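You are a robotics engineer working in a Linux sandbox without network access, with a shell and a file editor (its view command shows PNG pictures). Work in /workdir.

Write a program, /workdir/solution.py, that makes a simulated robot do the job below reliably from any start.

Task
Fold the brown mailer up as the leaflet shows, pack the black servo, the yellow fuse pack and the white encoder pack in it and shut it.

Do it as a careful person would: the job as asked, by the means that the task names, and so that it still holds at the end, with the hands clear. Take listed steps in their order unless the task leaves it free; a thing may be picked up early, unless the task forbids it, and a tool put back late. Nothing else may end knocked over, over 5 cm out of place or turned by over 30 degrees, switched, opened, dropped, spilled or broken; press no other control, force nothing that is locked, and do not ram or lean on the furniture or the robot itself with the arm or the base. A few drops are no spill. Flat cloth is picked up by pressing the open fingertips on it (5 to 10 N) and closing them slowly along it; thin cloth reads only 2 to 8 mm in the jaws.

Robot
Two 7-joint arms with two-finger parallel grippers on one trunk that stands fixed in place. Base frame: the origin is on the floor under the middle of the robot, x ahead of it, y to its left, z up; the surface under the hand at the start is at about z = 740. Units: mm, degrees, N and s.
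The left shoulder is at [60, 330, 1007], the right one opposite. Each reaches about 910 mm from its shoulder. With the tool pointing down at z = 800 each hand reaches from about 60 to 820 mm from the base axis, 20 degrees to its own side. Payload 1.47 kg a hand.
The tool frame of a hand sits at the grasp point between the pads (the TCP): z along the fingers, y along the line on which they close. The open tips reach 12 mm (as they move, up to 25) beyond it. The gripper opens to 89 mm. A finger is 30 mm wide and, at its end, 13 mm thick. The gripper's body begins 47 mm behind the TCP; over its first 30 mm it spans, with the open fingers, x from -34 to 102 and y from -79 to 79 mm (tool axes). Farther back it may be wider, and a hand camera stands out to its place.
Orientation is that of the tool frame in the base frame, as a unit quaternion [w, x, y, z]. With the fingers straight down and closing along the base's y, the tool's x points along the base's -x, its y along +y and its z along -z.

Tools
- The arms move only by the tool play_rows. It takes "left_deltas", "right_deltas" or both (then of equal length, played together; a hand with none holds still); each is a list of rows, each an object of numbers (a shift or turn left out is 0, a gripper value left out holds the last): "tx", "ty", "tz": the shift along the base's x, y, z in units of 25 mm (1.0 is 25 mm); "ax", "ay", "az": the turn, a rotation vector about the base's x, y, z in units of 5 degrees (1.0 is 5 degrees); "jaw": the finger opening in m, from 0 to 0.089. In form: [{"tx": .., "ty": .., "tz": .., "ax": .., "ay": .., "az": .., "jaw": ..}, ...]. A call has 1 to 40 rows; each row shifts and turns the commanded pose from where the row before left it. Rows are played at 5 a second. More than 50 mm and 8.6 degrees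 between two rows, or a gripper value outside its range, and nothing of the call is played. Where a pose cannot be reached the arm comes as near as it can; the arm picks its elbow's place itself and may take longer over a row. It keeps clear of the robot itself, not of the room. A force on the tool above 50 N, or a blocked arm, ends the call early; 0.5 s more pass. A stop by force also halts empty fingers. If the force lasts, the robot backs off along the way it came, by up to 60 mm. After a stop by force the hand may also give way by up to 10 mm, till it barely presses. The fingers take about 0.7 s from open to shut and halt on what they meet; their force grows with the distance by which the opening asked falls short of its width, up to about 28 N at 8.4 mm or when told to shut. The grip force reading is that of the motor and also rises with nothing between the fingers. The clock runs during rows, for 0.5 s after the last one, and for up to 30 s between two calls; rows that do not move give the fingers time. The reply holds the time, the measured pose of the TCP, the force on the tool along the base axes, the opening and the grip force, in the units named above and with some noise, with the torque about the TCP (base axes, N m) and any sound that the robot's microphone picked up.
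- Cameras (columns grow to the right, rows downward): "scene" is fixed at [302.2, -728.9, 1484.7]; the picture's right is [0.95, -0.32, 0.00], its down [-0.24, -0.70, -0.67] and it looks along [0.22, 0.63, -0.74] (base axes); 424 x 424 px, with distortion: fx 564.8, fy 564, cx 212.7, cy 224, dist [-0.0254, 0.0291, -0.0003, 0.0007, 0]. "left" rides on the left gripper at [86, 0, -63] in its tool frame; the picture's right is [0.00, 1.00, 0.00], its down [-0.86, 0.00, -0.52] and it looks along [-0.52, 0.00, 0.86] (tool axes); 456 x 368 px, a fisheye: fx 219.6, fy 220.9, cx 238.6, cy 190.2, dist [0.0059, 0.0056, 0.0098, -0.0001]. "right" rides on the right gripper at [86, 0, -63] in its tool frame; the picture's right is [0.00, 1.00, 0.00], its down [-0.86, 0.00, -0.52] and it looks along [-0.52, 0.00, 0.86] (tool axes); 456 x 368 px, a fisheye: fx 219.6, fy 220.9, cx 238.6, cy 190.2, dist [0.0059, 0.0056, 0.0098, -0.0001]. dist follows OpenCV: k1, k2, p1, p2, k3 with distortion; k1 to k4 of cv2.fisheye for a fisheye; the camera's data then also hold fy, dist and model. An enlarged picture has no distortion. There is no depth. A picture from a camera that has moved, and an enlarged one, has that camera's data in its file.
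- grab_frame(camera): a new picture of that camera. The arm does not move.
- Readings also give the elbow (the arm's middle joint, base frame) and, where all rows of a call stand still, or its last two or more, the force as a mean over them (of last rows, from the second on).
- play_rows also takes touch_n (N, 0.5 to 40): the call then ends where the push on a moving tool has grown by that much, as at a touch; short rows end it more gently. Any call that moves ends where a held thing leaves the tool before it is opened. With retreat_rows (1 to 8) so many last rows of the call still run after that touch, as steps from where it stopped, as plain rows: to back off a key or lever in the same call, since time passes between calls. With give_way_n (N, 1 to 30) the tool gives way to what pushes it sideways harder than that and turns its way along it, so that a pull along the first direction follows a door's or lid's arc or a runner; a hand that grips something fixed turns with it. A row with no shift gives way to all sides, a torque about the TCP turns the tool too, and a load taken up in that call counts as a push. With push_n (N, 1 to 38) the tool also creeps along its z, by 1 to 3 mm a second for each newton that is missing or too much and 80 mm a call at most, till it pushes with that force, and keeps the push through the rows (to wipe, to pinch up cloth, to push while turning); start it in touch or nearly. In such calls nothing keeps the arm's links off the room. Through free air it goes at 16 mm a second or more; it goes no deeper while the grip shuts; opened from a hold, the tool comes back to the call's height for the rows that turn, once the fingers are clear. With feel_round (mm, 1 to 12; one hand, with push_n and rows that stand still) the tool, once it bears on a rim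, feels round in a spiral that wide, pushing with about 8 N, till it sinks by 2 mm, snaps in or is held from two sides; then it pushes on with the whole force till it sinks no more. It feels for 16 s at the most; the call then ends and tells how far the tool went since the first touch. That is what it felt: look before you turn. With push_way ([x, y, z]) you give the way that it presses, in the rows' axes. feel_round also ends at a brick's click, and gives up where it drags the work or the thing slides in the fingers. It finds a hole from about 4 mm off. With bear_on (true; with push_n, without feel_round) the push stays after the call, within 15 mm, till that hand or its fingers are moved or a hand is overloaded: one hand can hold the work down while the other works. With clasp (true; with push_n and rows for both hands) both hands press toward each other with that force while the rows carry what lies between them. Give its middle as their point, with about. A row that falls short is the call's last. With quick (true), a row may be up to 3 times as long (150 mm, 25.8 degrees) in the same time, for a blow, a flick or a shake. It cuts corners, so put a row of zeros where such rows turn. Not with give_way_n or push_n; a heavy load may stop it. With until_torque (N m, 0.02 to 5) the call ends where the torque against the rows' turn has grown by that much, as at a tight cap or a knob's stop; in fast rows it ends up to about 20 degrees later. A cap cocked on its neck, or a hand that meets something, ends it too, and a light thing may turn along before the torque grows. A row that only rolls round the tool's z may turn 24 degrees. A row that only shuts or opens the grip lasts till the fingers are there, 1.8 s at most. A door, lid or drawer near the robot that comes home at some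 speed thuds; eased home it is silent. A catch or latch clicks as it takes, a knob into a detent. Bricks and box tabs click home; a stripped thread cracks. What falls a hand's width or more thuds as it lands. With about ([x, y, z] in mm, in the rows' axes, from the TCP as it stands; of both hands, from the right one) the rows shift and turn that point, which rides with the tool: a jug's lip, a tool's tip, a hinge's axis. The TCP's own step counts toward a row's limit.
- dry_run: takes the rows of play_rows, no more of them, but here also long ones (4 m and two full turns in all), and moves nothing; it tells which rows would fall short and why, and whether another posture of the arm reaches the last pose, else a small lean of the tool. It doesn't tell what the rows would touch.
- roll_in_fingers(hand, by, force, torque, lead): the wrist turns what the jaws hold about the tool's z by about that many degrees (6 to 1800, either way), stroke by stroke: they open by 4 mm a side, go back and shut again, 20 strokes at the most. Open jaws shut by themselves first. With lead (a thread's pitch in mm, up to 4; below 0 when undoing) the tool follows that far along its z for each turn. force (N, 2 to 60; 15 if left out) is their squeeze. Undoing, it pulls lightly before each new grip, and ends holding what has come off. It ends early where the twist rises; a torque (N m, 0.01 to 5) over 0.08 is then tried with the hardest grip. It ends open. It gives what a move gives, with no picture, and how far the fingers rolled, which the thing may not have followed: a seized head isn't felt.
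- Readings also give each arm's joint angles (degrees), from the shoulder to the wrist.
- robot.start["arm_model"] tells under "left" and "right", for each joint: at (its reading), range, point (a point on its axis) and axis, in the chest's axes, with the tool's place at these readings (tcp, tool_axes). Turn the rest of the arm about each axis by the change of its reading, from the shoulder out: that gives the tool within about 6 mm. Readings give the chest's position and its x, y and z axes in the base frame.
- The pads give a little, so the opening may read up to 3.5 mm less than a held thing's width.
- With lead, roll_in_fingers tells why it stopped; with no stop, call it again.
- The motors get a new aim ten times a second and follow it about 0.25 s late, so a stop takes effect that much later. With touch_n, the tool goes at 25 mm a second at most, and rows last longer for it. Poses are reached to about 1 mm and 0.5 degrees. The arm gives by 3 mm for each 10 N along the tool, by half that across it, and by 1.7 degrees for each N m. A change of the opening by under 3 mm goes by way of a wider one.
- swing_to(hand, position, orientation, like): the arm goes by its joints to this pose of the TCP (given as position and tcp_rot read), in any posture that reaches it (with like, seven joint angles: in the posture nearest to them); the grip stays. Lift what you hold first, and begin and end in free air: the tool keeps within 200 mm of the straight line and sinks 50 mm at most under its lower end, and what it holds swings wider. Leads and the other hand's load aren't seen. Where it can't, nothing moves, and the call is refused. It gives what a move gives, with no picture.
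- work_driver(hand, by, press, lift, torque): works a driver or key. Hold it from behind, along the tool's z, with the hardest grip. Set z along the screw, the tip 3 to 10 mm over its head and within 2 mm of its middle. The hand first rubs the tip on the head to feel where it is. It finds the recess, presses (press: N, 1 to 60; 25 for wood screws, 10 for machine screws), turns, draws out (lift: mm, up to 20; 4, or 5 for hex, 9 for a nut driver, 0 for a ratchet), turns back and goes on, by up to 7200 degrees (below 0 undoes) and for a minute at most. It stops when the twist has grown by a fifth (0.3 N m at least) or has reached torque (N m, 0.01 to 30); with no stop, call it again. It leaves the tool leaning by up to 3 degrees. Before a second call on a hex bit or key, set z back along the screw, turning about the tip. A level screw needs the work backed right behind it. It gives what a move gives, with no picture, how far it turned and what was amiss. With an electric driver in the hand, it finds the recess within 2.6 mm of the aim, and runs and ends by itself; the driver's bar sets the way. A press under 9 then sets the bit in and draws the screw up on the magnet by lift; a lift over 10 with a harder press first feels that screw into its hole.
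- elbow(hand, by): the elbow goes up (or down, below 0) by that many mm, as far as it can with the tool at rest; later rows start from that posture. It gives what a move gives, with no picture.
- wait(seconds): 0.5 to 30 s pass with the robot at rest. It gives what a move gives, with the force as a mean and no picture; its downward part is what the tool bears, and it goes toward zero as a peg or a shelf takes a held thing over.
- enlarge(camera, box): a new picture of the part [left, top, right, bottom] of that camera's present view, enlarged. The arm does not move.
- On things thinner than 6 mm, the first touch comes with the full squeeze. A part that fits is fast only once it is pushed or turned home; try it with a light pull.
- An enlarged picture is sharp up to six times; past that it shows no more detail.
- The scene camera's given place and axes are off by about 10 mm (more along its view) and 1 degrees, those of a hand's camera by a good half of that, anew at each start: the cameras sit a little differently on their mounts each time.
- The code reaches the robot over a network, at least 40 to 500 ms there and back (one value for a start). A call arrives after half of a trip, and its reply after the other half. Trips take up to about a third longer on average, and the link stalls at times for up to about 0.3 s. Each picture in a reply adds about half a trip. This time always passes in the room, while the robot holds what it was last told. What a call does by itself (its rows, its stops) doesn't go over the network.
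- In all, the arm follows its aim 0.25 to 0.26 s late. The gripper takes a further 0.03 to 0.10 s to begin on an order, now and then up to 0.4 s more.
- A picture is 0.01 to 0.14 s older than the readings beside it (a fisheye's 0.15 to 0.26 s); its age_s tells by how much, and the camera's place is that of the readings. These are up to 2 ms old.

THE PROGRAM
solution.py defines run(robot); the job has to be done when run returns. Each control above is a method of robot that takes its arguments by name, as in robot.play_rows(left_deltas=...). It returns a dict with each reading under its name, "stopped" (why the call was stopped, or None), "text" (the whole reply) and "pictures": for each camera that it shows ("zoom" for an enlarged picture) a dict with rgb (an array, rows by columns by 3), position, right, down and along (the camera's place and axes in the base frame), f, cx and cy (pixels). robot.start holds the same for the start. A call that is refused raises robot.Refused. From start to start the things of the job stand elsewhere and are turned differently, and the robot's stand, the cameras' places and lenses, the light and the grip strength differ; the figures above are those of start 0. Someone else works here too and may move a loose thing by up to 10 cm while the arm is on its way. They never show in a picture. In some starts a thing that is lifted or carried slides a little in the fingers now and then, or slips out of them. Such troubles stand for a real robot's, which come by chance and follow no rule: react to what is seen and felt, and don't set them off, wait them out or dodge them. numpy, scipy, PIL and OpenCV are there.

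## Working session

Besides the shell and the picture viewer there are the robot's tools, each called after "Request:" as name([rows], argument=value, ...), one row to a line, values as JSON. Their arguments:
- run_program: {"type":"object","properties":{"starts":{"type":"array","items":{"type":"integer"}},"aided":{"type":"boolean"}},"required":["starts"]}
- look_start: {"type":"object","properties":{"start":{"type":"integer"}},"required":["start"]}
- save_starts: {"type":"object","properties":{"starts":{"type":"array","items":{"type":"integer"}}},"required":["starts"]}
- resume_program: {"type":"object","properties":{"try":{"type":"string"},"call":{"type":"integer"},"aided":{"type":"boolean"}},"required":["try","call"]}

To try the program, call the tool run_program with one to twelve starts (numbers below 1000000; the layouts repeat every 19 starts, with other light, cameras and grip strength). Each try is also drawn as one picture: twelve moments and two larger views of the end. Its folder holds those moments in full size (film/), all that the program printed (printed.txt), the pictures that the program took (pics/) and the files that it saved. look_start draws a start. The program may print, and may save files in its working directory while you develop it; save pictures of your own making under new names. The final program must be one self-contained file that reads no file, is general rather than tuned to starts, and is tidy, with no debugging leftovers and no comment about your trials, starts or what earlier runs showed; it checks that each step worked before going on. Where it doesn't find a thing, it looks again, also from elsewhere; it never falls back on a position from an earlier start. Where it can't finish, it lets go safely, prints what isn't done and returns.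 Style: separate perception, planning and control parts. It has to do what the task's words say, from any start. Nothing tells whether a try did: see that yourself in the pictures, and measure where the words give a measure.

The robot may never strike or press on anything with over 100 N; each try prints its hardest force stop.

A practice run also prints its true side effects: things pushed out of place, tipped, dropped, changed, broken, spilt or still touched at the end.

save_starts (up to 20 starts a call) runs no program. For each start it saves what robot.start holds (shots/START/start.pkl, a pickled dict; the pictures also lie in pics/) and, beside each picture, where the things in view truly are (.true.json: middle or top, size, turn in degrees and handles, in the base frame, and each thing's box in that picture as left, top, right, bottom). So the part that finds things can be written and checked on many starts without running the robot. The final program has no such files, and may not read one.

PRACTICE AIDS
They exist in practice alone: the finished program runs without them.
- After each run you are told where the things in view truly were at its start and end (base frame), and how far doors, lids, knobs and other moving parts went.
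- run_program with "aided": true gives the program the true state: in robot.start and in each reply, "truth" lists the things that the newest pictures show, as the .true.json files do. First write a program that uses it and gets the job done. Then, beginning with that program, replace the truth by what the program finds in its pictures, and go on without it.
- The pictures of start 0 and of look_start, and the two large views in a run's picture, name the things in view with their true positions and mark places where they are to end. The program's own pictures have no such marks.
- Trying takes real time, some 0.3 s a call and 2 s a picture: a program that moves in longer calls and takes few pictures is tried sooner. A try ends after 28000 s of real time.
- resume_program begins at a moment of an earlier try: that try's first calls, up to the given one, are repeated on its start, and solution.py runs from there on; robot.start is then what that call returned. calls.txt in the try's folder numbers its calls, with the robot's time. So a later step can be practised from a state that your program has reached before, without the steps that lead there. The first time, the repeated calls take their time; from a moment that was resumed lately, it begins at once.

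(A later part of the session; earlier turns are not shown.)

```bash
cd /workdir; cat src/30_planning.py src/40_control.py
```

```text
# =============================================================================================
# Planning: hand poses, in the mailer's frame unless said otherwise
# =============================================================================================

def sweep(pose_at, *angles):
    """Poses along a fold, through the given angles in turn."""
    return [pose_at(a) for first, last in zip(angles, angles[1:])
            for a in np.linspace(first, last, int(abs(last - first) / 8) + 2)[1:]]


def at_least_high(pose, height):
    """In the base frame: the pose, raised to a height over the table if it is lower."""
    return pose.moved(0, 0, max(0, TABLE_Z + height - pose.p[2]))


def overview_pose(hand, x):
    """In the base frame: high over the hand's half of the table."""
    return Pose(np.array([max(x, 360), 170 * SIDE[hand], 1010.0]), hand_axes(hand), 89)


def rest_pose(hand, heading=30):
    """In the base frame: high ahead of the shoulder, where the arm is free to turn."""
    return Pose(np.array([440, 310 * SIDE[hand], 980.0]), hand_axes(hand, heading), None)


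def survey_pose(hand, box):
    """In the base frame: over the blank, looking to the hand's own side."""
    return Pose(box.origin + [20, 90 * SIDE[hand], 185], hand_axes(hand, 90), 89)


def sighting_pose(hand, spot, height=150):
    """In the base frame: the camera looks at a spot of the table from the shoulder's side."""
    way = spot - [60, 330 * SIDE[hand], TABLE_Z]
    point = spot - way * max(0, 1 - 660 / np.linalg.norm(way)) + Z * height
    return Pose(point, hand_axes(hand, max(0, least_heading(hand, point) + 8)), 89)


def search_spots(box, table):
    """Spots on both sides of the mailer, from above which the whole table can be seen."""
    return [np.array([x, box["y"] + y, TABLE_Z]) for x in (max(table.edge + 80, 370), table.edge + 290)
            for y in (250, 420, -250, -480)]


def watch_pose(hand):
    return Pose(np.array([-70, 130 * SIDE[hand], 190.0]), hand_axes(hand, ahead=-10), 0)


# ---- Pressing the blank onto the table

def drag_pose(hand, box):
    """In the base frame: the fingertips are on the hand's side flap."""
    return tips_at(box.origin + box.axes @ [0, 130 * SIDE[hand], CARD], hand_axes(hand, 28))


def back_wall_press(hand):
    return touching([98, 15 * SIDE[hand], CARD], hand_axes(hand, 180, 5, 15), -Z)


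def base_press(hand):
    return touching([46, 15 * SIDE[hand], CARD], hand_axes(hand, 180, 12), -Z, 50)


def flap_press(hand):
    return touching([0, 200 * SIDE[hand], CARD], hand_axes(hand, 270, 0, 20), -Z, 70)


# ---- Front and back wall

def under_edge(hand, edge, outward, jaw):
    """A finger on whose side the front edge rests; it stays steep while low, beside the stand."""
    R = hand_axes(hand, 0, ramp(edge[2], [0, 40], [-20, -32]), outward)
    return touching(edge + R[:, 2] * ramp(edge[2], [0, 40], [19, 14]), R, X, jaw)


def lift_pose(hand, angle):
    """Lifts the front edge so that the blank bends at the back wall's crease."""
    edge = np.array([56 - 175 * cos(angle), 25 * SIDE[hand], 175 * sin(angle)])
    return under_edge(hand, edge, ramp(angle, [0, 70], [0, 10]), 40)


def front_wall_pose(hand, box, angle):
    box, v = box.but({"front wall": angle}), 25 * SIDE[hand]
    outward = ramp(angle, [0, 110], [5, 20])
    if angle < 58:
        return under_edge(hand, box.spot("front wall", -119, v)[0], outward, 0)
    point, axes = box.spot("front wall", -107, v)
    R = hand_axes(hand, 0, ramp(angle, [60, 120], [-30, -23]), outward)
    return touching(point, R, axes[:, 2])


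def back_wall_pose(hand, box, angle):
    """Hooks under the tuck flap from the side, then pushes it on over the base."""
    box, s, R = box.but({"back wall": angle}), SIDE[hand], hand_axes(hand, 270, 0, 45)
    if angle >= 90:
        point, axes = box.spot("tuck flap", 251, 50 * s)
        return touching(point, R, axes[:, 2])
    point, axes = box.spot("tuck flap", 251, 72 * s)
    way = unit(np.cross(axes[:, 0], R[:, 2]))
    return touching(point + R[:, 2] * 30, R, way * np.sign(way @ axes[:, 2]))


# ---- Pinches that hold the box

def front_pinch(hand, box):
    point, axes = box.spot("front wall", -83, 45 * SIDE[hand], CARD / 2)
    pose = tips_at(point, axes @ frame([1, -SIDE[hand] * tan(22), 0], Y * SIDE[hand]))
    return pose.turned(box.rock, HEEL)


def corner_pinch(hand, box, panel, u, v):
    """Takes a panel that stands up slantwise, over its upper corner."""
    s = SIDE[hand]
    point, axes = box.spot(panel, u, v * s, CARD / 2)
    return tips_at(point, axes @ frame([-1, -s, 0], [1, -s, 0]))


def lid_pinch(hand, box):
    return corner_pinch(hand, box, "lid", 215, 41)


def tuck_pinch(hand, box):
    return corner_pinch(hand, box, "tuck flap", 259, 38)


def side_pinch(hand, box):
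    return tips_at([-18, 84.7 * SIDE[hand], 40], hand_axes(hand, 0, -30))


# ---- Ears and wings

def ear_pose(hand, box, end, angle):
    name = f"{hand} {end} ear"
    if end == "back":
        keys, u = [0, 45, 90, 165], 80
        tilts = [90, 75, 50, 35], [-22, -32, -27, -20], [35, 35, 25, 15]
    else:
        keys, u = [0, 90, 165], -80
        tilts = [90, 50, 35], [-12, -8, 0], [15, 15, 15]
    point, axes = box.but({name: angle}).spot(name, u, 125 * SIDE[hand])
    return touching(point, hand_axes(hand, *(ramp(angle, keys, t) for t in tilts)), axes[:, 2])


def wing_pose(hand, box, angle):
    name, s, swing = f"{hand} lid wing", SIDE[hand], ramp(angle, [0, 90, 165], [-5, 25, 48])
    R = frame([cos(35) * sin(swing), -s * cos(35) * cos(swing), -sin(35)], Z)
    point, axes = box.but({name: angle}).spot(name, 182, 117 * s)
    return touching(point, R, axes[:, 2])


# ---- Side walls

def flap_pose(hand, box, angle):
    """Raises a side flap as a whole, a finger under its end."""
    s, keys, name = SIDE[hand], [15, 60, 90], f"{hand} inner wall"
    R = hand_axes(hand, *(ramp(angle, keys, t) for t in ([70, 40, 12], [0, -8, -14], [30, 28, 3])))
    box, u = box.but({f"{hand} outer wall": angle}), ramp(angle, keys, [-25, -20, -12])
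    if angle >= 60:
        point, axes = box.spot(name, u, 200 * s)
        return touching(point, R, axes[:, 2])
    way = unit(np.cross(X, R[:, 2]))
    return touching(box.spot(name, u, 222.5 * s)[0] + R[:, 2] * 22, R, way * np.sign(way[2]))


def roll_pose(hand, box, angle):
    """The inner finger of the open hand pushes the inner wall over."""
    name = f"{hand} inner wall"
    box = box.but({f"{hand} outer wall": 91, f"{hand} wall top": angle / 2, name: angle / 2})
    point = box.spot(name, 0, 200 * SIDE[hand])[0] + [0, 36.5 * SIDE[hand], 2]
    return tips_at(point, hand_axes(hand, ramp(angle, [0, 60], [12, 0]), -14), 60)


STRADDLES = ((37.3, 100, 60.2, -14), (44.4, 90, 42.2, -14), (50.1, 90, 24.8, -10),
             (57.9, 90, 15.6, -10), (70.8, 90, 16.1, -10), (79.7, 90, 15.6, -10))


def straddle_poses(hand):
    """The hand comes down astride the side and closes, so that the inner wall swings home."""
    return [tips_at([0, SIDE[hand] * (inside + outside) / 2, height], hand_axes(hand, 0, ahead),
                    outside - inside) for inside, outside, height, ahead in STRADDLES]


def wall_top_press(hand):
    return touching([-5, 83 * SIDE[hand], 68], hand_axes(hand, 0, -10), -Z)


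# ---- The lid

TUCK_IN = 110


def astride(hand, front, back):
    """The open hand whose fingertips' inner edges are at two points of the plane v = 0."""
    span = back - front
    R = frame(np.cross(span, -Y), -SIDE[hand] * Y)
    return tips_at((front + back) / 2, R, np.linalg.norm(span))


def lid_points(box, lid, tuck):
    """Where the fingers bear on the tuck flap and on the lid."""
    box = box.but({"lid": lid, "tuck flap": tuck})
    return box.spot("tuck flap", 267, 0)[0], box.spot("lid", 191, 0)[0]


def tuck_push(hand, box, lid, tuck):
    front = lid_points(box, lid, tuck)[0] + X * ramp(lid + tuck, [88, 96], [6.5, 0])
    return astride(hand, front, front + X * ramp(tuck, [92, TUCK_IN], [62, 48]))


def shutting_poses(hand, box):
    """Bends the tuck flap in, then lowers lid and flap between the fingers into the box."""
    rest = box["tuck flap"]
    keys, lids, tucks = [0, 16, 60, 90], [1, 1, 10, 36], [rest - 16, rest, 90, TUCK_IN]
    bend = [tuck_push(hand, box, ramp(k, keys, lids), ramp(k, keys, tucks))
            for k in np.linspace(0, 90, 16)]
    last = 159 - box["back wall"]
    lower = [astride(hand, *lid_points(box, lid, TUCK_IN)) for lid in np.linspace(36, last, 8)]
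    front, back = lid_points(box, last, TUCK_IN)
    free = np.array([-68, 0, 80.0])
    lower += [astride(hand, front + (free - front) * k, back) for k in (0.25, 0.5, 0.75, 1)]
    for level in (169, 174, 178):
        back = lid_points(box, level - box["back wall"], TUCK_IN)[1]
        lower.append(astride(hand, np.array([-68, 0, back[2]]), back))
    return bend, lower


# ---- Packing

Slot = namedtuple("Slot", "u v lengthwise lean")
SLOTS = {"black servo": Slot(3, -38, False, 8), "yellow fuse pack": Slot(27, 28, True, 15),
         "white encoder pack": Slot(-20, 28, True, 0)}
Grasp = namedtuple("Grasp", "pose width lean height")


def grasps(hand, thing, lengthwise, leans):
    """Grasps from above, in the base frame; the wrist leans toward the camera's side."""
    width = thing.size[0 if lengthwise else 1]
    for lean in leans:
        height = max(5.0, thing.size[2] - 25) + 15 * abs(sin(lean))
        for half_turn in (0, 180):
            yaw = wrap(thing.yaw + 90 * lengthwise, 180) + half_turn
            R = turn(Z, yaw) @ hand_axes(hand, 0, -lean)
            yield Grasp(tips_at(thing.foot + Z * height, R, width), width, lean, height)


def slot_pose(hand, slot, grasp):
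    """Sets a thing down on its inner edge, so that the finger's link clears the side wall."""
    tilt = 11 * np.sign(slot.v)
    point = [slot.u, slot.v, CARD + grasp.height + grasp.width / 2 * abs(sin(tilt))]
    return tips_at(point, turn(X, tilt) @ hand_axes(hand, 0, -grasp.lean), grasp.width)


def clearance(poses, box, things=()):
    """How near a hand at these base-frame poses comes to the mailer's raised parts and to things."""
    points = np.vstack([PANEL_POINTS[name] @ R.T + t for name, (R, t) in box.placed().items()]
                       + [thing.rim for thing in things])
    points, least = points[points[:, 2] > TABLE_Z + 5], np.inf
    for pose in poses:
        low, high = hand_blocks(89 if pose.jaw is None else pose.jaw)
        local = ((points - pose.p) @ pose.R)[:, None]
        outside = np.maximum(0, np.maximum(low - local, local - high))
        least = np.linalg.norm(outside, axis=2).min(initial=least)
    return least


# ---- Where the mailer is worked on

OVERHANG = 24
HANDY_X = 470
FLAT = np.vstack(list(PANEL_POINTS.values()))
ELBOW_ROOM = np.array([(u, v, 0) for s in (1, -1) for u, v in
                       [(u, 250 * s) for u in (-50, -25, 0, 25)] + [(60, 200 * s)]
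                       + [(u, v * s) for u in (20, 100) for v in (120, 170)]], float)
HOOK_ROOM = np.array([(250, -v, 0) for v in range(80, 240, 30)], float)


def on_table(box, points):
    return (points @ box.axes.T + box.origin)[:, :2]


def swept_points(start, at_edge, at_back, at_work):
    """Points of the table over which the blank or a low hand will pass."""
    swept = [on_table(at_back, HOOK_ROOM), on_table(at_work, ELBOW_ROOM)]
    for first, last, points in ((start, at_edge, FLAT), (at_edge, at_back, FLAT),
                                (at_back, at_work, FLAT[FLAT[:, 0] < 60])):
        swept += [on_table(first.toward(last, share), points) for share in np.linspace(0, 1, 8)]
    return np.vstack(swept)


def in_the_way(x, y, swept, margin=48):
    return np.hypot(*(swept - [x, y]).T).min() < margin


Places = namedtuple("Places", "at_edge at_back at_work swept")


def choose_places(start, table, things):
    """Where the front wall is raised, where the back wall, and where the box is finished."""
    plans = []
    for y_edge, y in itertools.product(range(-100, 41, 20), range(-40, 41, 20)):
        edge, far = table.edge_at(y_edge), table.far
        if y_edge > ramp(edge, [230, 380], [-70, 45]) or y_edge < ramp(edge, [280, 380], [-100, -40]):
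            continue
        at_edge = Mailer(x=edge + 119 - OVERHANG, y=y_edge, yaw=table.edge_yaw)
        at_work = Mailer(x=max(min(HANDY_X, far - 230), edge + 80), y=y, yaw=0)
        at_back = at_work.but({"x": max(min(at_work["x"], far - 305), at_edge["x"])})
        swept = swept_points(start, at_edge, at_back, at_work)
        blocking = sum(in_the_way(thing.x, thing.y, swept) for thing in things)
        plans.append((blocking * 100 + abs(y + 10) + abs(y - y_edge) / 2, len(plans),
                      Places(at_edge, at_back, at_work, swept)))
    return min(plans)[2]


def parking_spots(hand, thing, others, places, table):
    """Free places on the hand's side of the table, the handiest first."""
    handy = places.at_work.origin[:2] + [90, 300 * SIDE[hand]]
    spots = [handy + shift for shift in itertools.product(range(-200, 121, 20), range(-120, 161, 20))]
    spots = [spot for spot in spots if not in_the_way(*spot, places.swept, 65) and table.holds(spot, 50)
             and all(np.hypot(*(spot - other.foot[:2])) > 105 for other in others)]
    return sorted(spots, key=lambda spot: np.hypot(*(spot - handy))
                  + 0.3 * np.hypot(*(spot - thing.foot[:2])))


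# =============================================================================================
# Control
# =============================================================================================

class Arms:
    """Plays paths of base-frame poses and keeps track of what has been commanded."""

    ROWS = 40

    def __init__(self, robot):
        self.robot, self.reply = robot, robot.start
        self.aim = {hand: self.pose(hand) for hand in HANDS}
        self.heading = {hand: split_axes(hand, self.aim[hand].R)[1] for hand in HANDS}
        self.clicks = 0

    def pose(self, hand):
        w, x, y, z = self.reply[f"{hand}_tcp_rot"]
        return Pose(np.array(self.reply[f"{hand}_position"], float),
                    Rotation.from_quat([x, y, z, w]).as_matrix(), self.width(hand))

    def width(self, hand):
        return float(self.reply[f"{hand}_gripper_width"])

    def force(self, hand):
        return np.array(self.reply.get(f"{hand}_mean force", self.reply[f"{hand}_contact_force"]))

    def wait(self, seconds):
        self.note(self.robot.wait(seconds=seconds))

    def note(self, reply):
        self.reply = reply
        self.clicks += sum(line.count("click") for line in reply["text"].splitlines()
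                           if line.startswith("heard"))

    def set_aim(self, hand, pose):
        self.aim[hand] = pose
        self.heading[hand] += wrap(split_axes(hand, pose.R)[1] - self.heading[hand])

    @staticmethod
    def spaced(start, poses, step, degrees):
        """The poses, with as many between them as the rows' lengths call for."""
        spaced = []
        for goal in poses:
            shift, spin = goal.p - start.p, rotation_vector(goal.R @ start.R.T)
            count = int(max(np.linalg.norm(shift) / step, np.linalg.norm(spin) / degrees)) + 1
            spaced += [Pose(start.p + shift * k, turn(spin, k) @ start.R, goal.jaw)
                       for k in np.arange(1, count + 1) / count]
            start = goal
        return spaced

    @staticmethod
    def rows(start, poses):
        rows = []
        for before, after in zip([start] + poses, poses):
            values = [*(after.p - before.p) / 25, *rotation_vector(after.R @ before.R.T) / 5]
            row = {key: round(float(value), 5) for key, value
                   in zip(("tx", "ty", "tz", "ax", "ay", "az"), values) if abs(value) > 1e-5}
            if after.jaw is not None and (after is not before):
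                row["jaw"] = float(np.clip(after.jaw, 0, 89)) / 1000
            rows.append(row)
        return rows

    def play(self, paths, carrying=False, **options):
        """Plays one pose a row for each given hand. Tells whether a touch ended it."""
        count = max(map(len, paths.values()))
        paths = {hand: path + path[-1:] * (count - len(path)) for hand, path in paths.items()}
        done = 0
        while done < count:
            part = {hand: path[done:done + self.ROWS] for hand, path in paths.items()}
            rows = {f"{hand}_deltas": self.rows(self.aim[hand], part[hand]) for hand in part}
            self.note(self.robot.play_rows(**rows, **options))
            stopped = self.reply["stopped"]
            played = int(stopped.split("row ")[1].split()[0]) if stopped else self.ROWS
            for hand in part:
                for pose in part[hand][:played]:
                    self.set_aim(hand, pose)
                if stopped:
                    self.set_aim(hand, self.pose(hand))
            if not stopped:
                done += played
                self.check_reached(paths)
            elif "as much as was asked" in stopped:
                return True
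            elif "held thing left" in stopped and not carrying:
                paths = {hand: self.spaced(self.aim[hand], path[done + played - 1:], 40, 8.4)
                         + path[-1:] for hand, path in paths.items()}
                done, count = 0, max(map(len, paths.values()))
            else:
                raise Setback(stopped)
        return False

    def check_reached(self, hands):
        short = [hand for hand in hands if np.linalg.norm(self.pose(hand).p - self.aim[hand].p) > 16]
        if short and "out of reach" in self.reply["text"]:
            for hand in hands:
                self.set_aim(hand, self.pose(hand))
            raise Setback(f"the {short[0]} hand fell short")

    def follow(self, hand, poses, step=40, degrees=8.3, still=0, **options):
        path = self.spaced(self.aim[hand], poses, step, degrees)
        return self.play({hand: path + path[-1:] * still}, **options)

    def shift(self, hand, *shift, **options):
        return self.follow(hand, [self.aim[hand].moved(*shift).opened(None)], **options)

    def grip(self, hand, jaw, still=1):
        self.follow(hand, [self.aim[hand].opened(jaw)], still=still)

    def route(self, hand, goals):
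        """A path through free air on which the wrist turns only within its range."""
        start, heading, path = self.aim[hand], self.heading[hand], []
        for goal in goals:
            lean, new_lean = split_axes(hand, start.R)[0], split_axes(hand, goal.R)[0]
            new = wound(hand, goal)
            count = int(max(np.linalg.norm(goal.p - start.p) / 42,
                            np.hypot(new - heading, np.linalg.norm(new_lean - lean)) / 8)) + 1
            path += [Pose(start.p + (goal.p - start.p) * k,
                          turn(lean + (new_lean - lean) * k)
                          @ hand_axes(hand, heading + (new - heading) * k), goal.jaw)
                     for k in np.arange(1, count + 1) / count]
            start, heading = goal, new
        return self.spaced(self.aim[hand], path, 48, 8.5)

    def travel(self, goals, **options):
        """Takes each given hand through its goals in free air and lets it come to rest."""
        paths = {hand: self.route(hand, goals[hand]) for hand in goals}
        self.play({hand: path + path[-1:] for hand, path in paths.items()}, **options)
        for hand in goals:
            self.set_aim(hand, self.pose(hand))

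    def reaches(self, hand, goals):
        path = self.route(hand, goals)
        path = path[::-(len(path) // self.ROWS + 2)][::-1]
        reply = self.robot.dry_run(**{f"{hand}_deltas": self.rows(self.aim[hand], path)})
        return "fall short" not in reply["text"]

    def is_twisted(self, hand):
        """Whether the arm has drifted far from the posture with the elbow straight up."""
        angles = self.reply[f"{hand}_joint angles"]
        return max(abs(angles[2]), abs(angles[4])) > 55

    def swing(self, hand, pose):
        """Goes by the joints to a pose that points down, with the elbow straight up."""
        bearing, heading = shoulder_way(hand, pose.p)[1], wound(hand, pose)
        x, y, z, w = Rotation.from_matrix(pose.R).as_quat().tolist()
        self.note(self.robot.swing_to(
            hand=hand, position=pose.p.tolist(), orientation=[w, x, y, z],
            like=[float(bearing), -18, 0, 127, 0, 70, float(heading + bearing - 180)]))
        self.heading[hand] = heading
        self.set_aim(hand, self.pose(hand))

    def touch_down(self, hand, pose, newtons=3):
        """Lowers the hand until it meets something at about the given pose."""
        self.follow(hand, [pose.moved(0, 0, 7)])
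        if not self.follow(hand, [pose.moved(0, 0, -8)], step=3, touch_n=newtons):
            raise Setback(f"the {hand} hand met nothing to press on")

    def bear_down(self, hand, newtons):
        """Keeps a push downward, with no pull to the side."""
        give = np.zeros(2)
        for still in (6, 3, 3, 3):
            rows = [{"tx": float(give[0]) / 75, "ty": float(give[1]) / 75}] * 3 + [{}] * still
            self.note(self.robot.play_rows(**{f"{hand}_deltas": rows}, push_n=newtons,
                                           push_way=[0, 0, -1], bear_on=True))
            give = self.force(hand)[:2] / 2
            if np.linalg.norm(give) < 0.75:
                break
        self.set_aim(hand, self.pose(hand))
```

```bash
cd /workdir; sed -n 1,330p src/50_job.py
```

```text
class Job:
    """Carries the job out step by step, and looks at the result of each."""

    ATTEMPTS = 4

    def __init__(self, robot):
        self.arms = Arms(robot)
        self.eyes = Eyes(robot, self.arms)
        self.box = self.places = None
        self.things, self.done = {}, set()
        self.pinching, self.picked_at = set(), {}

    def steps(self):
        """What is to be done, how, and how to tell that it is."""
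        def at_least(angle, *creases):
            return lambda: all(self.box[crease] >= angle for crease in creases)

        def noted(what):
            return lambda: what in self.done

        steps = [("find the mailer and the things", self.survey, (), noted("survey")),
                 ("make room for the blank", self.make_room, (), noted("room")),
                 ("crease the back wall", self.crease_back, (), at_least(17, "back wall")),
                 ("raise the front wall", self.raise_front, (), at_least(83, "front wall")),
                 ("raise the back wall", self.raise_back, (), at_least(52, "back wall"))]
        steps += [(f"fold the {hand} ears in", self.fold_ears, (hand,),
                   at_least(72, f"{hand} front ear", f"{hand} back ear")) for hand in HANDS[::-1]]
        steps += [(f"roll the {hand} side in", self.roll_side, (hand,), noted(hand)) for hand in HANDS]
        steps += [(f"pack the {name}", self.pack, (name,), noted(name)) for name in SLOTS]
        steps += [(f"fold the {hand} lid wing in", self.fold_wing, (hand,),
                   at_least(80, f"{hand} lid wing")) for hand in HANDS]
        return steps + [("bend the tuck flap", self.bend_tuck, (), at_least(30, "tuck flap")),
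                        ("shut the lid", self.shut, (), noted("shut"))]

    def carry_out(self):
        steps = self.steps()
        for index, (what, action, arguments, is_done) in enumerate(steps):
            try:
                self.insist(what, action, arguments, is_done)
            except Unfinished as reason:
                self.let_go()
                print(f"Stopped: {reason}. Not done: " + "; ".join(step[0] for step in steps[index:]))
                return
        print("The mailer is folded, packed and shut.")

    def insist(self, what, action, arguments, is_done):
        for attempt in range(self.ATTEMPTS):
            try:
                if attempt and "survey" in self.done:
                    self.take_stock()
                if not is_done():
                    action(*arguments, attempt)
            except (Setback, self.arms.robot.Refused) as reason:
                print(f"Setback while trying to {what}: {reason}")
                self.let_go()
                continue
            if is_done():
                return
            print(f"The attempt to {what} didn't take.")
        raise Unfinished(f"couldn't {what}")

    # ---- Moves in the mailer's frame

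    def go(self, hand, *poses, **options):
        return self.arms.follow(hand, [self.box.to_base(pose) for pose in poses], **options)

    def clear_way(self, hand, pose):
        """Goals that take a hand to a base-frame pose, over the mailer if need be."""
        start = self.arms.aim[hand].opened(None)
        ways = [[pose]] + [[at_least_high(start, height), at_least_high(pose, height), pose]
                           for height in (170, 230, 290)]
        if self.box is None:
            return ways[0]
        return max(ways, key=lambda way: min(clearance(self.arms.route(hand, way), self.box), 20) // 4)

    def withdraw(self, hand, heading=30):
        """Takes a hand out to its side, where it turns and the arm is straightened."""
        rest = rest_pose(hand, heading)
        old = max(self.arms.heading[hand], least_heading(hand, rest.p) + 5)
        self.arms.travel({hand: self.clear_way(hand, rest_pose(hand, old))})
        self.arms.swing(hand, rest)

    def bring(self, poses):
        """Brings hands to base-frame poses in free air."""
        for hand, pose in poses.items():
            heading = wound(hand, pose)
            if (abs(heading - self.arms.heading[hand]) > 75 or self.arms.is_twisted(hand)
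                    and np.linalg.norm(pose.p - self.arms.aim[hand].p) > 60):
                self.withdraw(hand, max(heading, 30))
        self.arms.travel({hand: self.clear_way(hand, pose) for hand, pose in poses.items()})

    def come(self, poses):
        self.bring({hand: self.box.to_base(pose) for hand, pose in poses.items()})

    def look(self, *loose):
        self.box = self.eyes.track(self.box, loose)

    def take_stock(self):
        """Looks at the mailer afresh, from high above."""
        self.bring({hand: overview_pose(hand, self.box["x"] - 110) for hand in HANDS})
        self.look("rocked", "back wall", "front wall")

    def approach(self, plan, *loose, leeway=15, move=None):
        """Brings hands to the poses that the plan gives, until the mailer is seen to stay put."""
        for _ in range(3):
            before = self.box
            (move or self.come)(plan())
            self.look(*loose)
            if self.box.near(before, leeway, leeway / 2):
                return
        raise Setback("the mailer doesn't stay where it was seen")

    def expect(self, changes):
        self.box = self.box.but(changes)

    def press(self, hand, pose, newtons):
        self.arms.touch_down(hand, self.box.to_base(pose))
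        self.arms.bear_down(hand, newtons)
        self.expect({"rocked": 0})

    def lift_off(self, hand, height):
        self.arms.set_aim(hand, self.arms.pose(hand))
        self.arms.shift(hand, 0, 0, height)

    def pinch(self, hand, pose, gap, thickness=CARD):
        self.go(hand, pose.opened(gap), step=18)
        self.pinching.add(hand)
        self.arms.grip(hand, 0, still=2)
        if self.arms.width(hand) > thickness + 3:
            raise Setback(f"the {hand} hand holds more than it should")

    def release(self, hand, distance=80, gap=35):
        self.arms.set_aim(hand, self.arms.pose(hand))
        self.arms.grip(hand, gap)
        self.pinching.discard(hand)
        self.arms.follow(hand, [self.arms.aim[hand].backed(distance)])

    def slide_to(self, hand, place):
        """Slides the box, by the wall that the hand holds, to the given place."""
        goal = self.box.but({key: place[key] for key in ("x", "y", "yaw")})
        held = self.arms.aim[hand].turned(goal.axes @ self.box.axes.T, self.box.origin)
        self.arms.follow(hand, [held.moved(goal.origin - self.box.origin).opened(None)],
                         step=12, degrees=3)
        self.box = goal

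    def let_go(self):
        """Puts back what is carried, opens what is pinched and takes both hands clear."""
        for hand in HANDS:
            try:
                self.arms.set_aim(hand, self.arms.pose(hand))
                if hand in self.picked_at:
                    self.put_back(hand)
                elif hand in self.pinching:
                    self.release(hand, 70, self.arms.width(hand) + 20)
                elif self.arms.aim[hand].p[2] < TABLE_Z + 260:
                    self.arms.follow(hand, [self.arms.aim[hand].backed(70).opened(None)], step=20)
                self.arms.shift(hand, 0, 0, 30)
            except (Setback, self.arms.robot.Refused) as reason:
                print(f"The {hand} hand isn't clear: {reason}")

    # ---- Finding things and making room

    def survey(self, attempt):
        for hand in HANDS:
            self.arms.swing(hand, rest_pose(hand))
        self.bring({hand: overview_pose(hand, 400 + 50 * attempt) for hand in HANDS})
        views = self.eyes.views(HANDS)
        self.box = self.eyes.find_blank(views)
        for hand in HANDS[::-1]:
            self.arms.travel({OTHER[hand]: [rest_pose(OTHER[hand])], hand: [survey_pose(hand, self.box)]})
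            views += self.eyes.views([hand])
        self.box = self.eyes.calibrate(views, self.box)
        for name in BODIES:
            self.things[name] = (self.eyes.find_thing(name, views, self.box)
                                 or self.search_table(name, self.box.origin))
        self.done.add("survey")

    def make_room(self, attempt):
        def blocking():
            return [name for name, thing in self.things.items() if in_the_way(thing.x, thing.y, self.places.swept)]

        self.places = choose_places(self.box, self.eyes.table, self.things.values())
        for name in blocking()[::-1 if attempt % 2 else 1]:
            self.park(name)
        if not blocking():
            self.done.add("room")

    def drag_to_edge(self):
        """Drags the blank under the fingertips of both hands, which slip on it by a few mm."""
        place = self.places.at_edge

        def pose(hand, share, height=0):
            return drag_pose(hand, self.box.toward(place, share)).moved(0, 0, height)

        for _ in range(7):
            self.approach(lambda: {hand: pose(hand, 0, 140) for hand in HANDS}, "rocked",
                          leeway=30, move=self.bring)
            if self.box.near(place, 5, 3, sideways=15):
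                return
            length = max(np.linalg.norm(pose(hand, 1).p - pose(hand, 0).p) for hand in HANDS)
            slip = min(0.5, 0.08 + 3 / length)
            self.arms.travel({hand: [pose(hand, -slip, 45)] for hand in HANDS})
            for hand in HANDS:
                self.arms.touch_down(hand, pose(hand, -slip))
            touch = {hand: self.arms.aim[hand].p[2] - pose(hand, 0).p[2] for hand in HANDS}
            shares = [-slip, *np.linspace(-slip, 1 + slip, int(length / 9) + 3), 1 + slip]
            self.arms.play({hand: [pose(hand, share, touch[hand] - 8) for share in shares]
                            for hand in HANDS})
            self.arms.travel({hand: [pose(hand, 1 + slip, 35)] for hand in HANDS})
            self.expect({**place, "rocked": 0})
        raise Setback("the blank doesn't follow the hands")

    def stand_by_at_edge(self, hold):
        """The blank overhangs, the right hand is over the place where it will hold it."""
        def overhangs():
            return self.box.near(self.places.at_edge, 7, 5, sideways=25)

        for _ in range(3):
            if not overhangs():
                self.drag_to_edge()
            self.come({"left": watch_pose("left").moved(-30, 20, -30)})
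            self.approach(lambda: {"right": hold.moved(0, 0, 90)}, "rocked")
            if overhangs():
                return
        raise Setback("the blank doesn't stay at the table's edge")

    # ---- Front and back wall

    def slip_under(self, hand, pose):
        self.come({hand: pose.moved(-5, 0, 0).backed(60)})
        self.go(hand, pose.moved(-5, 0, 0), pose.moved(-1, 0, 0), step=15)

    def crease_back(self, attempt):
        """Bends the back wall's crease a little, so that a finger will go under the lid."""
        self.stand_by_at_edge(back_wall_press("right"))
        self.press("right", back_wall_press("right"), 22)
        start, peak = lift_pose("left", 0), 72 + 5 * attempt
        self.slip_under("left", start)
        self.go("left", *sweep(lambda a: lift_pose("left", a), 0, peak), step=20, still=3)
        self.go("left", *sweep(lambda a: lift_pose("left", a), peak, 35, peak, 25), step=30, still=3)
        self.go("left", lift_pose("left", 25).moved(-30, 0, 0), lift_pose("left", 25).moved(-40, 0, 90))
        self.lift_off("right", 90)
        self.expect({"back wall": 26})
        self.come({"left": watch_pose("left").moved(-30, 20, -30)})
        self.look("back wall", "rocked")

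    def raise_front(self, attempt):
        hand = "left"
        self.stand_by_at_edge(base_press("right"))
        self.press("right", base_press("right"), 17)

        def pose(angle):
            return front_wall_pose(hand, self.box, angle)

        first, peak = max(0, self.box["front wall"] - 18), 153 + 2 * attempt
        self.slip_under(hand, pose(first))
        self.go(hand, *sweep(pose, first, 130), step=15)
        self.go(hand, *sweep(pose, 130, peak), step=2.5, still=3)
        self.arms.wait(5 + 3 * attempt)
        self.go(hand, *sweep(pose, peak, 66), step=15)
        self.go(hand, pose(66).moved(-20, 0, 80))
        self.lift_off("right", 90)
        self.expect({"front wall": 86, "left front ear": -12, "right front ear": -12})
        self.come({hand: watch_pose(hand)})
        self.look("front wall", "rocked")

    def hold_front(self, hand):
        self.pinch(hand, front_pinch(hand, self.box), 40)
        self.expect({"front wall": 88, "rocked": 0})
        self.go(hand, front_pinch(hand, self.box).moved(0, 0, -1), step=15, still=2)

    def raise_back(self, attempt):
        hand, hold = "right", flap_press("left")

        def pose(angle):
            return back_wall_pose(hand, self.box, angle)

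        def first():
            return self.box["back wall"] - 8

        if not self.box.near(self.places.at_back, 25, 8):
            self.withdraw(hand, 270)
            self.approach(lambda: {"left": front_pinch("left", self.box).backed(75).opened(40)}, "rocked")
            self.hold_front("left")
            self.slide_to("left", self.places.at_back)
            self.release("left")
        self.approach(lambda: {"left": hold.moved(0, 0, 130),
                               hand: pose(first()).backed(60).moved(0, 0, 50)}, "back wall", "rocked")
        self.press("left", hold, 16)
        self.go(hand, pose(first()).backed(60), pose(first()))
        self.go(hand, *sweep(pose, first(), 90), step=25, still=2)
        self.go(hand, *sweep(pose, 90, 136 + 3 * attempt), step=25, still=20)
        self.go(hand, *sweep(pose, 136, 62), step=30)
        self.go(hand, pose(62).backed(70))
        self.lift_off("left", 110)
        self.expect({"back wall": 69})
        self.withdraw(hand, 270)
        self.look("back wall")

    # ---- Ears and sides

    def fold_ears(self, hand, attempt):
        holder, s = OTHER[hand], SIDE[hand]

        def stand_off():
            return ear_pose(hand, self.box, "back", 0).moved(14, 85 * s, 105)

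        self.approach(lambda: {holder: front_pinch(holder, self.box).backed(75).opened(40),
                               hand: stand_off()}, "back wall")
        self.hold_front(holder)
        if not self.box.near(self.places.at_work, 20, 6):
            self.withdraw(hand, 90)
            self.slide_to(holder, self.places.at_work)
        self.approach(lambda: {hand: stand_off()}, "back wall")
        for end, toward_edge in (("back", 14), ("front", -14)):
            name = f"{hand} {end} ear"
            if self.box[name] >= 72:
                continue

            def pose(angle):
                return ear_pose(hand, self.box, end, angle)

            first = max(0, self.box[name] - 15)
            start = pose(first).moved(toward_edge, 0, 0)
            self.go(hand, start.moved(0, 55 * s, 45) if end == "back" else start.moved(0, 0, 60), step=25)
            self.go(hand, start, step=18)
            self.go(hand, *sweep(pose, first, 168 if end == "back" else 165), step=12, still=15)
            self.go(hand, *sweep(pose, 165, 70), step=15)
```

```bash
cd /workdir; sed -n 330,610p src/50_job.py; cat tools/devhook.py tools/eyehook.py tools/scan.py
```

```text
            self.go(hand, *sweep(pose, 165, 70), step=15)
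            self.go(hand, pose(70).moved(-15 if end == "back" else 0, 30 * s, 65), step=25)
            self.expect({name: 92})
        self.release(holder)
        self.expect({"front wall": 86})
        self.come({hand: stand_off()})
        self.look(f"{hand} front ear", f"{hand} back ear", "back wall")

    def hold_lid(self, holder):
        self.pinch(holder, lid_pinch(holder, self.box), 50)

    def roll_side(self, hand, attempt):
        holder, s = OTHER[hand], SIDE[hand]

        def flap(angle):
            return flap_pose(hand, self.box, angle)

        def stand_off():
            return flap(19).backed(130).moved(0, 18 * s, 0)

        self.approach(lambda: {holder: lid_pinch(holder, self.box).backed(90).opened(50),
                               hand: stand_off()}, "back wall")
        self.hold_lid(holder)
        self.go(holder, *sweep(lambda a: lid_pinch(holder, self.box.but({"back wall": a})),
                               self.box["back wall"], 89), step=12, still=3)
        self.expect({"back wall": 89})
        self.look()
        level = self.arms.aim[holder]
        far_edge = self.box.origin + self.box.axes @ Y * -88 * s

        def tilt(*angles):
            self.arms.follow(holder, [level.turned(turn(self.box.axes @ X * s, angle), far_edge)
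                                      for angle in angles], still=2)

        tilt(4.5, 9)
        self.go(hand, flap(19).moved(0, 18 * s, 0).backed(90), flap(19).moved(0, 8 * s, 0))
        self.go(hand, flap(31), step=8, still=1)
        tilt(4.5, 0)
        self.go(hand, *sweep(flap, 31, 90), step=15, still=2)
        self.go(hand, roll_pose(hand, self.box, -15), step=8)
        self.go(hand, *sweep(lambda a: roll_pose(hand, self.box, a), -15, 85), step=10, still=2)
        self.arms.clicks = 0
        *closing, shut = straddle_poses(hand)
        for pose, step in zip(closing, (6, 6, 4, 4, 4)):
            self.go(hand, pose, step=step)
        self.go(hand, shut.opened(0), still=3)
        self.arms.grip(hand, 30)
        self.arms.shift(hand, 0, 0, 70)
        top = wall_top_press(hand)
        self.go(hand, top.moved(0, 0, 10), still=2)
        self.go(hand, top.moved(0, 0, -12), step=2, touch_n=14)
        self.lift_off(hand, 70)
        self.release(holder, 90, 50)
        self.expect({f"{hand} outer wall": 89.5, f"{hand} wall top": 86, f"{hand} inner wall": 93.5,
                     f"{hand} front ear": 89.5, f"{hand} back ear": 89.5, "back wall": 86})
        self.come({hand: watch_pose(hand)})
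        self.look(f"{hand} outer wall", "back wall")
        if self.arms.clicks and self.box[f"{hand} outer wall"] > 80:
            self.done.add(hand)

    # ---- Packing

    def hand_for(self, spot):
        return "left" if spot[1] > self.box["y"] else "right"

    def neighbours(self, name):
        return [thing for thing in self.things.values() if thing.name not in self.done | {name}]

    def lane(self, hand, pose):
        """A pose like the given one and level with it, but well to the side of the box."""
        u = self.box.from_base(pose.p)[0]
        point = self.box.origin + self.box.axes @ [min(u, 200), 270 * SIDE[hand], 150]
        more = max(0, least_heading(hand, point) + 5 - wound(hand, pose))
        return Pose(point, turn(Z, more * SIDE[hand]) @ pose.R, None)

    def look_for(self, name, spot, height):
        """Looks at a spot of the table from above; gives the thing if it is to be seen there."""
        hand = self.hand_for(spot)
        pose = sighting_pose(hand, spot, height)
        self.bring({OTHER[hand]: rest_pose(OTHER[hand])})
        self.arms.travel({hand: self.clear_way(hand, self.lane(hand, self.arms.aim[hand]))})
        if self.arms.is_twisted(hand):
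            self.withdraw(hand)
        self.arms.travel({hand: [self.lane(hand, pose)]})
        self.arms.travel({hand: self.clear_way(hand, pose)})
        return self.eyes.find_thing(name, self.eyes.views([hand]), self.box)

    def search_table(self, name, last_seen):
        for spot in sorted(search_spots(self.box, self.eyes.table), key=lambda s: np.linalg.norm(s - last_seen)):
            thing = self.look_for(name, spot, 210)
            if thing:
                return thing
        raise Setback(f"the {name} isn't to be seen")

    def sight(self, name):
        """Looks at a thing from close above, and tells which hand is to take it."""
        for _ in range(4):
            spot = self.things[name].foot
            thing = self.look_for(name, spot, 150)
            self.things[name] = thing or self.search_table(name, spot)
            if thing and np.linalg.norm(thing.foot - spot) < 60:
                return self.hand_for(spot)
        raise Setback(f"the {name} doesn't stay where it was seen")

    def pick(self, hand, name, choices):
        """Takes the thing with the first of the grasps that is free and in reach, if any is."""
        for _ in range(4):
            thing = self.things[name]
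            for grasp in sorted(choices(thing), key=lambda g: wound(hand, g.pose) > 200):
                pose = grasp.pose.opened(min(grasp.width + 24, 85))
                way = [pose.backed(75), pose]
                if (0 < wound(hand, way[0]) - least_heading(hand, way[0].p) < 330
                        and clearance(self.arms.route(hand, way), self.box, self.neighbours(name)) > 6
                        and self.arms.reaches(hand, way)):
                    break
            else:
                return None
            self.arms.travel({hand: way[:1]})
            seen = self.eyes.find_thing(name, self.eyes.views([hand]), self.box)
            if seen is None:
                raise Setback(f"the {name} is no longer where it was seen")
            self.things[name] = seen
            if (np.linalg.norm(seen.foot - thing.foot) < 12 and abs(wrap(seen.yaw - thing.yaw, 180)) < 9
                    and seen.size == thing.size):
                break
        else:
            raise Setback(f"the {name} doesn't stay where it was seen")
        pose = pose.moved(seen.foot - thing.foot)
        self.arms.follow(hand, [pose.backed(45)])
        if self.arms.follow(hand, [pose], step=5, touch_n=6):
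            raise Setback(f"a finger met something beside the {name}")
        self.picked_at[hand] = pose
        self.arms.grip(hand, 0, still=2)
        self.check_held(hand, name, grasp)
        return grasp

    def check_held(self, hand, name, grasp):
        if not grasp.width - 9 < self.arms.width(hand) < grasp.width + 7:
            raise Setback(f"the {name} isn't in the fingers")

    def lower(self, hand, pose):
        """Lowers what a hand carries until it rests, and lets go of it."""
        pose = pose.opened(None)
        self.arms.follow(hand, [pose.backed(4), pose.moved(0, 0, -3)], step=5, touch_n=3, carrying=True)
        if self.arms.aim[hand].p[2] > pose.p[2] + 30:
            raise Setback("what the hand carries has met something too soon")
        self.arms.grip(hand, self.arms.width(hand) + 9)
        del self.picked_at[hand]
        self.arms.follow(hand, [self.arms.aim[hand].backed(95)], step=20)

    def carry(self, hand, name, grasp, way, pose):
        self.arms.shift(hand, 0, 0, 85, step=20, carrying=True)
        self.arms.travel({hand: [goal.opened(None) for goal in way + [pose.backed(85)]]}, carrying=True)
        self.check_held(hand, name, grasp)
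        self.lower(hand, pose)

    def put_back(self, hand):
        """Returns what a hand carries to where it was taken from."""
        pose = self.picked_at[hand].opened(None)
        if self.arms.width(hand) < 10:
            del self.picked_at[hand]
            self.arms.follow(hand, [self.arms.aim[hand].backed(70).opened(None)], step=20)
            return
        if np.linalg.norm(self.arms.aim[hand].p - pose.p) > 20:
            self.arms.follow(hand, [self.arms.aim[hand].backed(50).opened(None)], step=20)
            self.arms.travel({hand: self.clear_way(hand, pose.backed(70))})
        self.lower(hand, pose)

    def park(self, name):
        """Puts a thing at a free and handy place on the table."""
        hand = self.sight(name)
        spots = parking_spots(hand, self.things[name], self.neighbours(name), self.places, self.eyes.table)
        if not spots:
            raise Setback(f"there is no free place for the {name}")
        ways = (False,) if name == "black servo" else (False, True)
        grasp = self.pick(hand, name, lambda thing: [
            grasp for leans in ((0,), (18, -18)) for lengthwise in ways
            for grasp in grasps(hand, thing, lengthwise, leans)])
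        if grasp is None:
            raise Setback(f"the {name} can't be reached")
        lengthwise = grasp.width == self.things[name].size[0]
        R = hand_axes(hand, 30 if lengthwise == SLOTS[name].lengthwise else 120, -grasp.lean)
        self.carry(hand, name, grasp, [], tips_at([*spots[0], TABLE_Z + grasp.height], R, grasp.width))
        self.things[name] = (self.eyes.find_thing(name, self.eyes.views([hand]), self.box)
                             or self.search_table(name, np.append(spots[0], TABLE_Z)))

    def look_in(self, hand, name):
        self.come({hand: watch_pose(hand)})
        self.look()
        if self.eyes.is_packed(name, self.box):
            self.done.add(name)

    def pack(self, name, attempt):
        slot = SLOTS[name]
        if attempt:
            self.look_in("left", name)
            if name in self.done:
                return
            for other in self.neighbours(name):
                if np.linalg.norm(other.foot - self.things[name].foot) < 85:
                    self.park(other.name)
        for _ in range(2):
            hand = self.sight(name)
            grasp = self.pick(hand, name, lambda thing: grasps(
                hand, thing, slot.lengthwise, (slot.lean, slot.lean + 10)))
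            if grasp is not None:
                break
            self.park(name)
        else:
            raise Setback(f"the {name} can't be reached")
        pose = self.box.to_base(slot_pose(hand, slot, grasp))
        way = [self.lane(hand, self.arms.aim[hand]), self.lane(hand, pose.backed(85))]
        self.carry(hand, name, grasp, way, pose)
        self.look_in(hand, name)

    # ---- The lid

    def fold_wing(self, hand, attempt):
        holder, name = OTHER[hand], f"{hand} lid wing"

        def pose(angle):
            return wing_pose(hand, self.box, angle)

        def start():
            return pose(max(0, self.box[name] - 15)).moved(16, 0, 0)

        self.approach(lambda: {holder: lid_pinch(holder, self.box).backed(90).opened(50),
                               hand: start().backed(80)}, "back wall")
        self.hold_lid(holder)
        self.look()
        self.go(hand, start(), step=20)
        self.go(hand, *sweep(pose, max(0, self.box[name] - 15), 165), step=12, still=15)
        self.go(hand, *sweep(pose, 165, 70), step=15)
        self.go(hand, pose(70).backed(70))
        self.release(holder, 90, 50)
        self.expect({name: 92})
        self.look(name)

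    def bend_tuck(self, attempt):
        hand, holder = "right", "left"
        self.approach(lambda: {holder: side_pinch(holder, self.box).backed(70).opened(32),
                               hand: tuck_pinch(hand, self.box).backed(90).opened(40)}, "back wall")
        self.pinch(holder, side_pinch(holder, self.box), 32, 10)
        self.arms.shift(holder, 0, 0, -1)
        self.look()
        self.pinch(hand, tuck_pinch(hand, self.box), 40)
        rest = self.box["lid"]

        def pose(angle):
            return tuck_pinch(hand, self.box.but({"lid": rest - 0.07 * angle, "tuck flap": angle}))

        self.go(hand, *sweep(pose, self.box["tuck flap"], 102 + 4 * attempt), step=15, still=12)
        self.go(hand, *sweep(pose, 102, 48), step=15, still=1)
        self.release(hand, 60)
        self.release(holder, 70, 32)
        self.expect({"tuck flap": 47, "back wall": 84})
        self.withdraw(holder)
        self.look("tuck flap", "back wall")

    def shut(self, attempt):
        hand = "right"
        self.approach(lambda: {hand: shutting_poses(hand, self.box)[0][0].moved(0, 0, 45)}, "tuck flap")
        bend, lower = shutting_poses(hand, self.box)
        self.go(hand, bend[0])
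        self.go(hand, *bend[1:], step=8, still=1)
        self.go(hand, lower[0], still=2)
        self.go(hand, *lower[1:8], step=8, still=1)
        self.go(hand, *lower[8:12], step=6, still=2)
        self.go(hand, *lower[12:], step=3, still=2)
        self.arms.wait(3)
        self.lift_off(hand, 80)
        self.expect({"lid": 177 - self.box["back wall"], "tuck flap": 88})
        self.come({hand: watch_pose(hand), "left": watch_pose("left")})
        self.look("lid")
        if self.box["lid"] + self.box["back wall"] > 172:
            self.done.add("shut")


def run(robot):
    Job(robot).carry_out()


# ---- DEV: logging
import builtins
_log=open('log.txt','w')
def print(*a):
    builtins.print(*a,file=_log,flush=True)
    if str(a[0]).startswith(('Setback','The ','Stopped')): builtins.print(str(a[0])[:170])
_insist=Job.insist
def insist(s,what,*a): print('##',what,'t%.0f'%s.arms.reply.get('clock',0)); return _insist(s,what,*a)
Job.insist=insist
_note=Arms.note
def note(s,r):
    _note(s,r); s.calls=getattr(s,'calls',0)+1
    odd=[l[:170] for l in r['text'].split('\n') if not l.startswith(('left_','right_','chest','clock','truth','stops so far')) and 'joints allow' not in l and 'as much as was asked' not in l]
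    F=[np.linalg.norm(s.force(h)) for h in HANDS]
    if odd or max(F)>24: print('   ! t%.0f'%r['clock'],odd,[s.force(h).round().tolist() for h in HANDS] if max(F)>24 else '')
Arms.note=note
_sd=Job.check_held
def ch(s,hand,name,grasp): print('    held',name,s.arms.width(hand),'lean',grasp.lean,'head %.0f'%s.arms.heading[hand]); _sd(s,hand,name,grasp)
Job.check_held=ch
_note2=Arms.note
def note2(s,r):
    _note2(s,r)
    for h in HANDS:
        q=np.array(r[h+'_joint angles']); lo,hi=QQ.get(h,(q,q)); QQ[h]=np.minimum(lo,q),np.maximum(hi,q)
QQ={}
Arms.note=note2
_insist2=Job.insist
def insist2(s,what,*a):
    try: return _insist2(s,what,*a)
    finally:
        print('   Q',*[h[0]+' '+' '.join('%d:%d'%(a,b) for a,b in zip(*QQ[h])) for h in QQ]); QQ.clear()
Job.insist=insist2
_sw=Arms.swing
def sw(s,hand,pose):
    q=np.round(s.reply[hand+'_joint angles']).astype(int).tolist(); t=s.reply['clock']; _sw(s,hand,pose); print('   swing',hand,q,np.round(s.reply[hand+'_joint angles']).astype(int).tolist(),'%.1fs'%(s.reply['clock']-t))
Arms.swing=sw


# ---- DEV: perception logged against truth, saving all views
import pickle
from scipy.optimize import least_squares
SHORT=lambda n:''.join({'left':'L','right':'R','lid':'lid','tuck':'tuck','flap':'','wall':'w','wing':'g'}.get(w,w[0]) for w in n.split())
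def brief(b): return '(%.1f,%.1f,%.1f) '%(b['x'],b['y'],b['yaw'])+' '.join('%s=%.0f'%(SHORT(k),v) for k,v in b.items() if k not in('x','y','yaw') and abs(v)>0.6)
def true_box(T,prior):
    b=Mailer(prior); data=[]
    for n,t in T.items():
        if 'now' in t: b[n[13:]]=t['now']
    for n,t in T.items():
        if 'now' in t:
            k=n[13:]; pn=PANELS[k]; u={'front ear':-88.2,'back ear':88.2,'lid wing':172.3}.get(k.split(' ',1)[-1],pn.hinge[0])
            data.append((pn.parent,np.array([u,pn.hinge[1],1.4]),np.array(t['pivot'])))
    if 'brown mailer' in T:
        t=T['brown mailer']; data.append(('base',np.array([0,0,1.4]),np.array(t['centre']))); b.update(x=t['centre'][0],y=t['centre'][1],yaw=t['yaw']+90,rocked=t['tilt']/max(b['back wall'],5))
    if len(data)<3: return b
    keys=('x','y','yaw','rocked'); x0=np.array([b[k] for k in keys],float)
    def f(x):
        P=b.but(dict(zip(keys,x))).placed(); return np.r_[np.concatenate([P[n][0]@p+P[n][1]-q for n,p,q in data]),(x-x0)[2:]*[0.7,50]]
    return b.but(dict(zip(keys,map(float,least_squares(f,x0,loss='soft_l1').x))))
_Eyes=Eyes
class LogEyes(_Eyes):
    n=0; all={}
    def views(s,hands):
        out=[]; s.T={}; poses={k:s.arms.pose(k) for k in HANDS}
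        for h in hands:
            r=s.robot.grab_frame(camera=h); c=dict(r['pictures'][h]); s.T.update({t['name']:t for t in r.get('truth',[])})
            v=View(h,c,poses); c['rgb']=cv2.imencode('.png',c['rgb'])[1].tobytes(); c['hand']=h; c['poses']={k:tuple(p) for k,p in poses.items()}; v.raw=c; out.append(v)
        s.all={**s.all,**s.T}; s.last=out
        return s.prepared(out)
    def save(s,kind,views,**d):
        LogEyes.n+=1; d={k:(dict(v) if isinstance(v,Mailer) else v) for k,v in d.items()}
        pickle.dump(dict(kind=kind,T=s.T,views=[v.raw for v in views],eyes=(s.mounts,s.whites,s.table and tuple(s.table)),**d),open('v%03d_%s.pkl'%(LogEyes.n,kind),'wb'))
    def diff(s,b,T):
        if not s.T: return ''
        return ' | err %s '%np.round([b[k]-T[k] for k in('x','y','yaw')],1)+' '.join('%s%+.0f'%(SHORT(k),b[k]-T[k]) for k in T if k not in('x','y','yaw') and abs(b[k]-T[k])>(0.6 if k=='rocked' else 3.5))
    def find_blank(s,views): s.save('blank',views); return _Eyes.find_blank(s,views)
    def calibrate(s,views,box):
        T=true_box(s.all,box); s.save('calib',views,true=T,all=s.all); b=_Eyes.calibrate(s,views,box); print('start',brief(b),s.diff(b,T),np.round(s.table,2)); return b
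    def find_thing(s,name,views,box):
        s.save('thing',views,name=name,box=box,all=s.all); th=_Eyes.find_thing(s,name,views,box); t=s.all.get(name)
        print('  v%d'%LogEyes.n,name,th and (np.round(th[1:4]).tolist(),th.size),t and th and 'err %s tilt %s'%(np.round([th.x-t['centre'][0],th.y-t['centre'][1],wrap(th.yaw-t['yaw'],180)]),t['tilt']) or t and t['centre'] or ''); return th
    def track(s,box,loose):
        b=None
        try: b=_Eyes.track(s,box,loose); return b
        finally:
            T=true_box(s.T,b or box); s.save('track',s.last,prior=box,loose=loose,true=T,found=b)
            print('  v%d t%.0f'%(LogEyes.n,s.arms.reply['clock']),b and 'ag%.2f '%agreement(s.last,b)+brief(b)+s.diff(b,T) or 'LOST '+brief(T))
    def is_packed(s,name,box):
        r=_Eyes.is_packed(s,name,box); t=s.all.get(name); s.save('packed',s.last,name=name,box=box)
        print('   packed',name,r,[[int(area_in_box(v,box,n)) for v in s.last] for n in BODIES],t and (box.from_base(np.array(t['centre'])).round(),t['yaw'],t['tilt'])); return r
Eyes=LogEyes
import sys,re,glob,numpy as np
for f in sorted(glob.glob(f'/workdir/runs/{sys.argv[1]}_start*/log.txt'),key=lambda f:int(f.split('start')[1].split('/')[0])):
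    step=''; out=[]; n={}
    for l in open(f):
        l=l.rstrip()
        if l.startswith('##'): step=l[3:].rsplit(' t',1)[0].replace('the ',''); continue
        if l.startswith('   Q') or 'swing' in l or 'held thing left' in l and not l.startswith('Setback'): continue
        m=re.match(r'  (v\d+) t\d+ ag([\d.]+) (\S+) (.*?)(?:\| err \[(.*?)\](.*))?$',l)
        if m:
            n[step]=n.get(step,0)+1
            e=np.array((m[5] or '0 0 0').split(),float); big=[a for a in (m[6] or '').split() if re.match(r'(fw|bw|lid|tuck|r|.ow|.lidg)[+-]',a) and (abs(int(re.search(r'[+-]\d+',a)[0]))>5 or a[0]=='r')]
            if float(m[2])<0.76 or np.hypot(*e[:2])>3.6 or abs(e[2])>1.5 or big: out.append(f'{step}: {m[1]} ag{m[2]} {e} {" ".join(big)}')
        elif re.match(r'  v\d+ (black|yellow|white)',l):
            m=re.search(r'err \[(.*?)\]',l)
            if 'None' in l or m and (np.abs(np.array(m[1].split(),float))>[5,5,8]).any(): out.append(step+':'+l[:130])
        elif l.startswith('   !'):
            if 'click' not in l or '[[' in l: out.append(step+':'+re.sub(r'\.0\b','',l[3:190]))
        elif l.startswith(('Setback','The att','Stopped')) or 'LOST' in l or 'packed' in l and 'False' in l: out.append(l[:150])
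    print('==',f.split('/')[-2],{k:v for k,v in n.items() if v>4},*out,sep='\n  ' if out else ' ')
```

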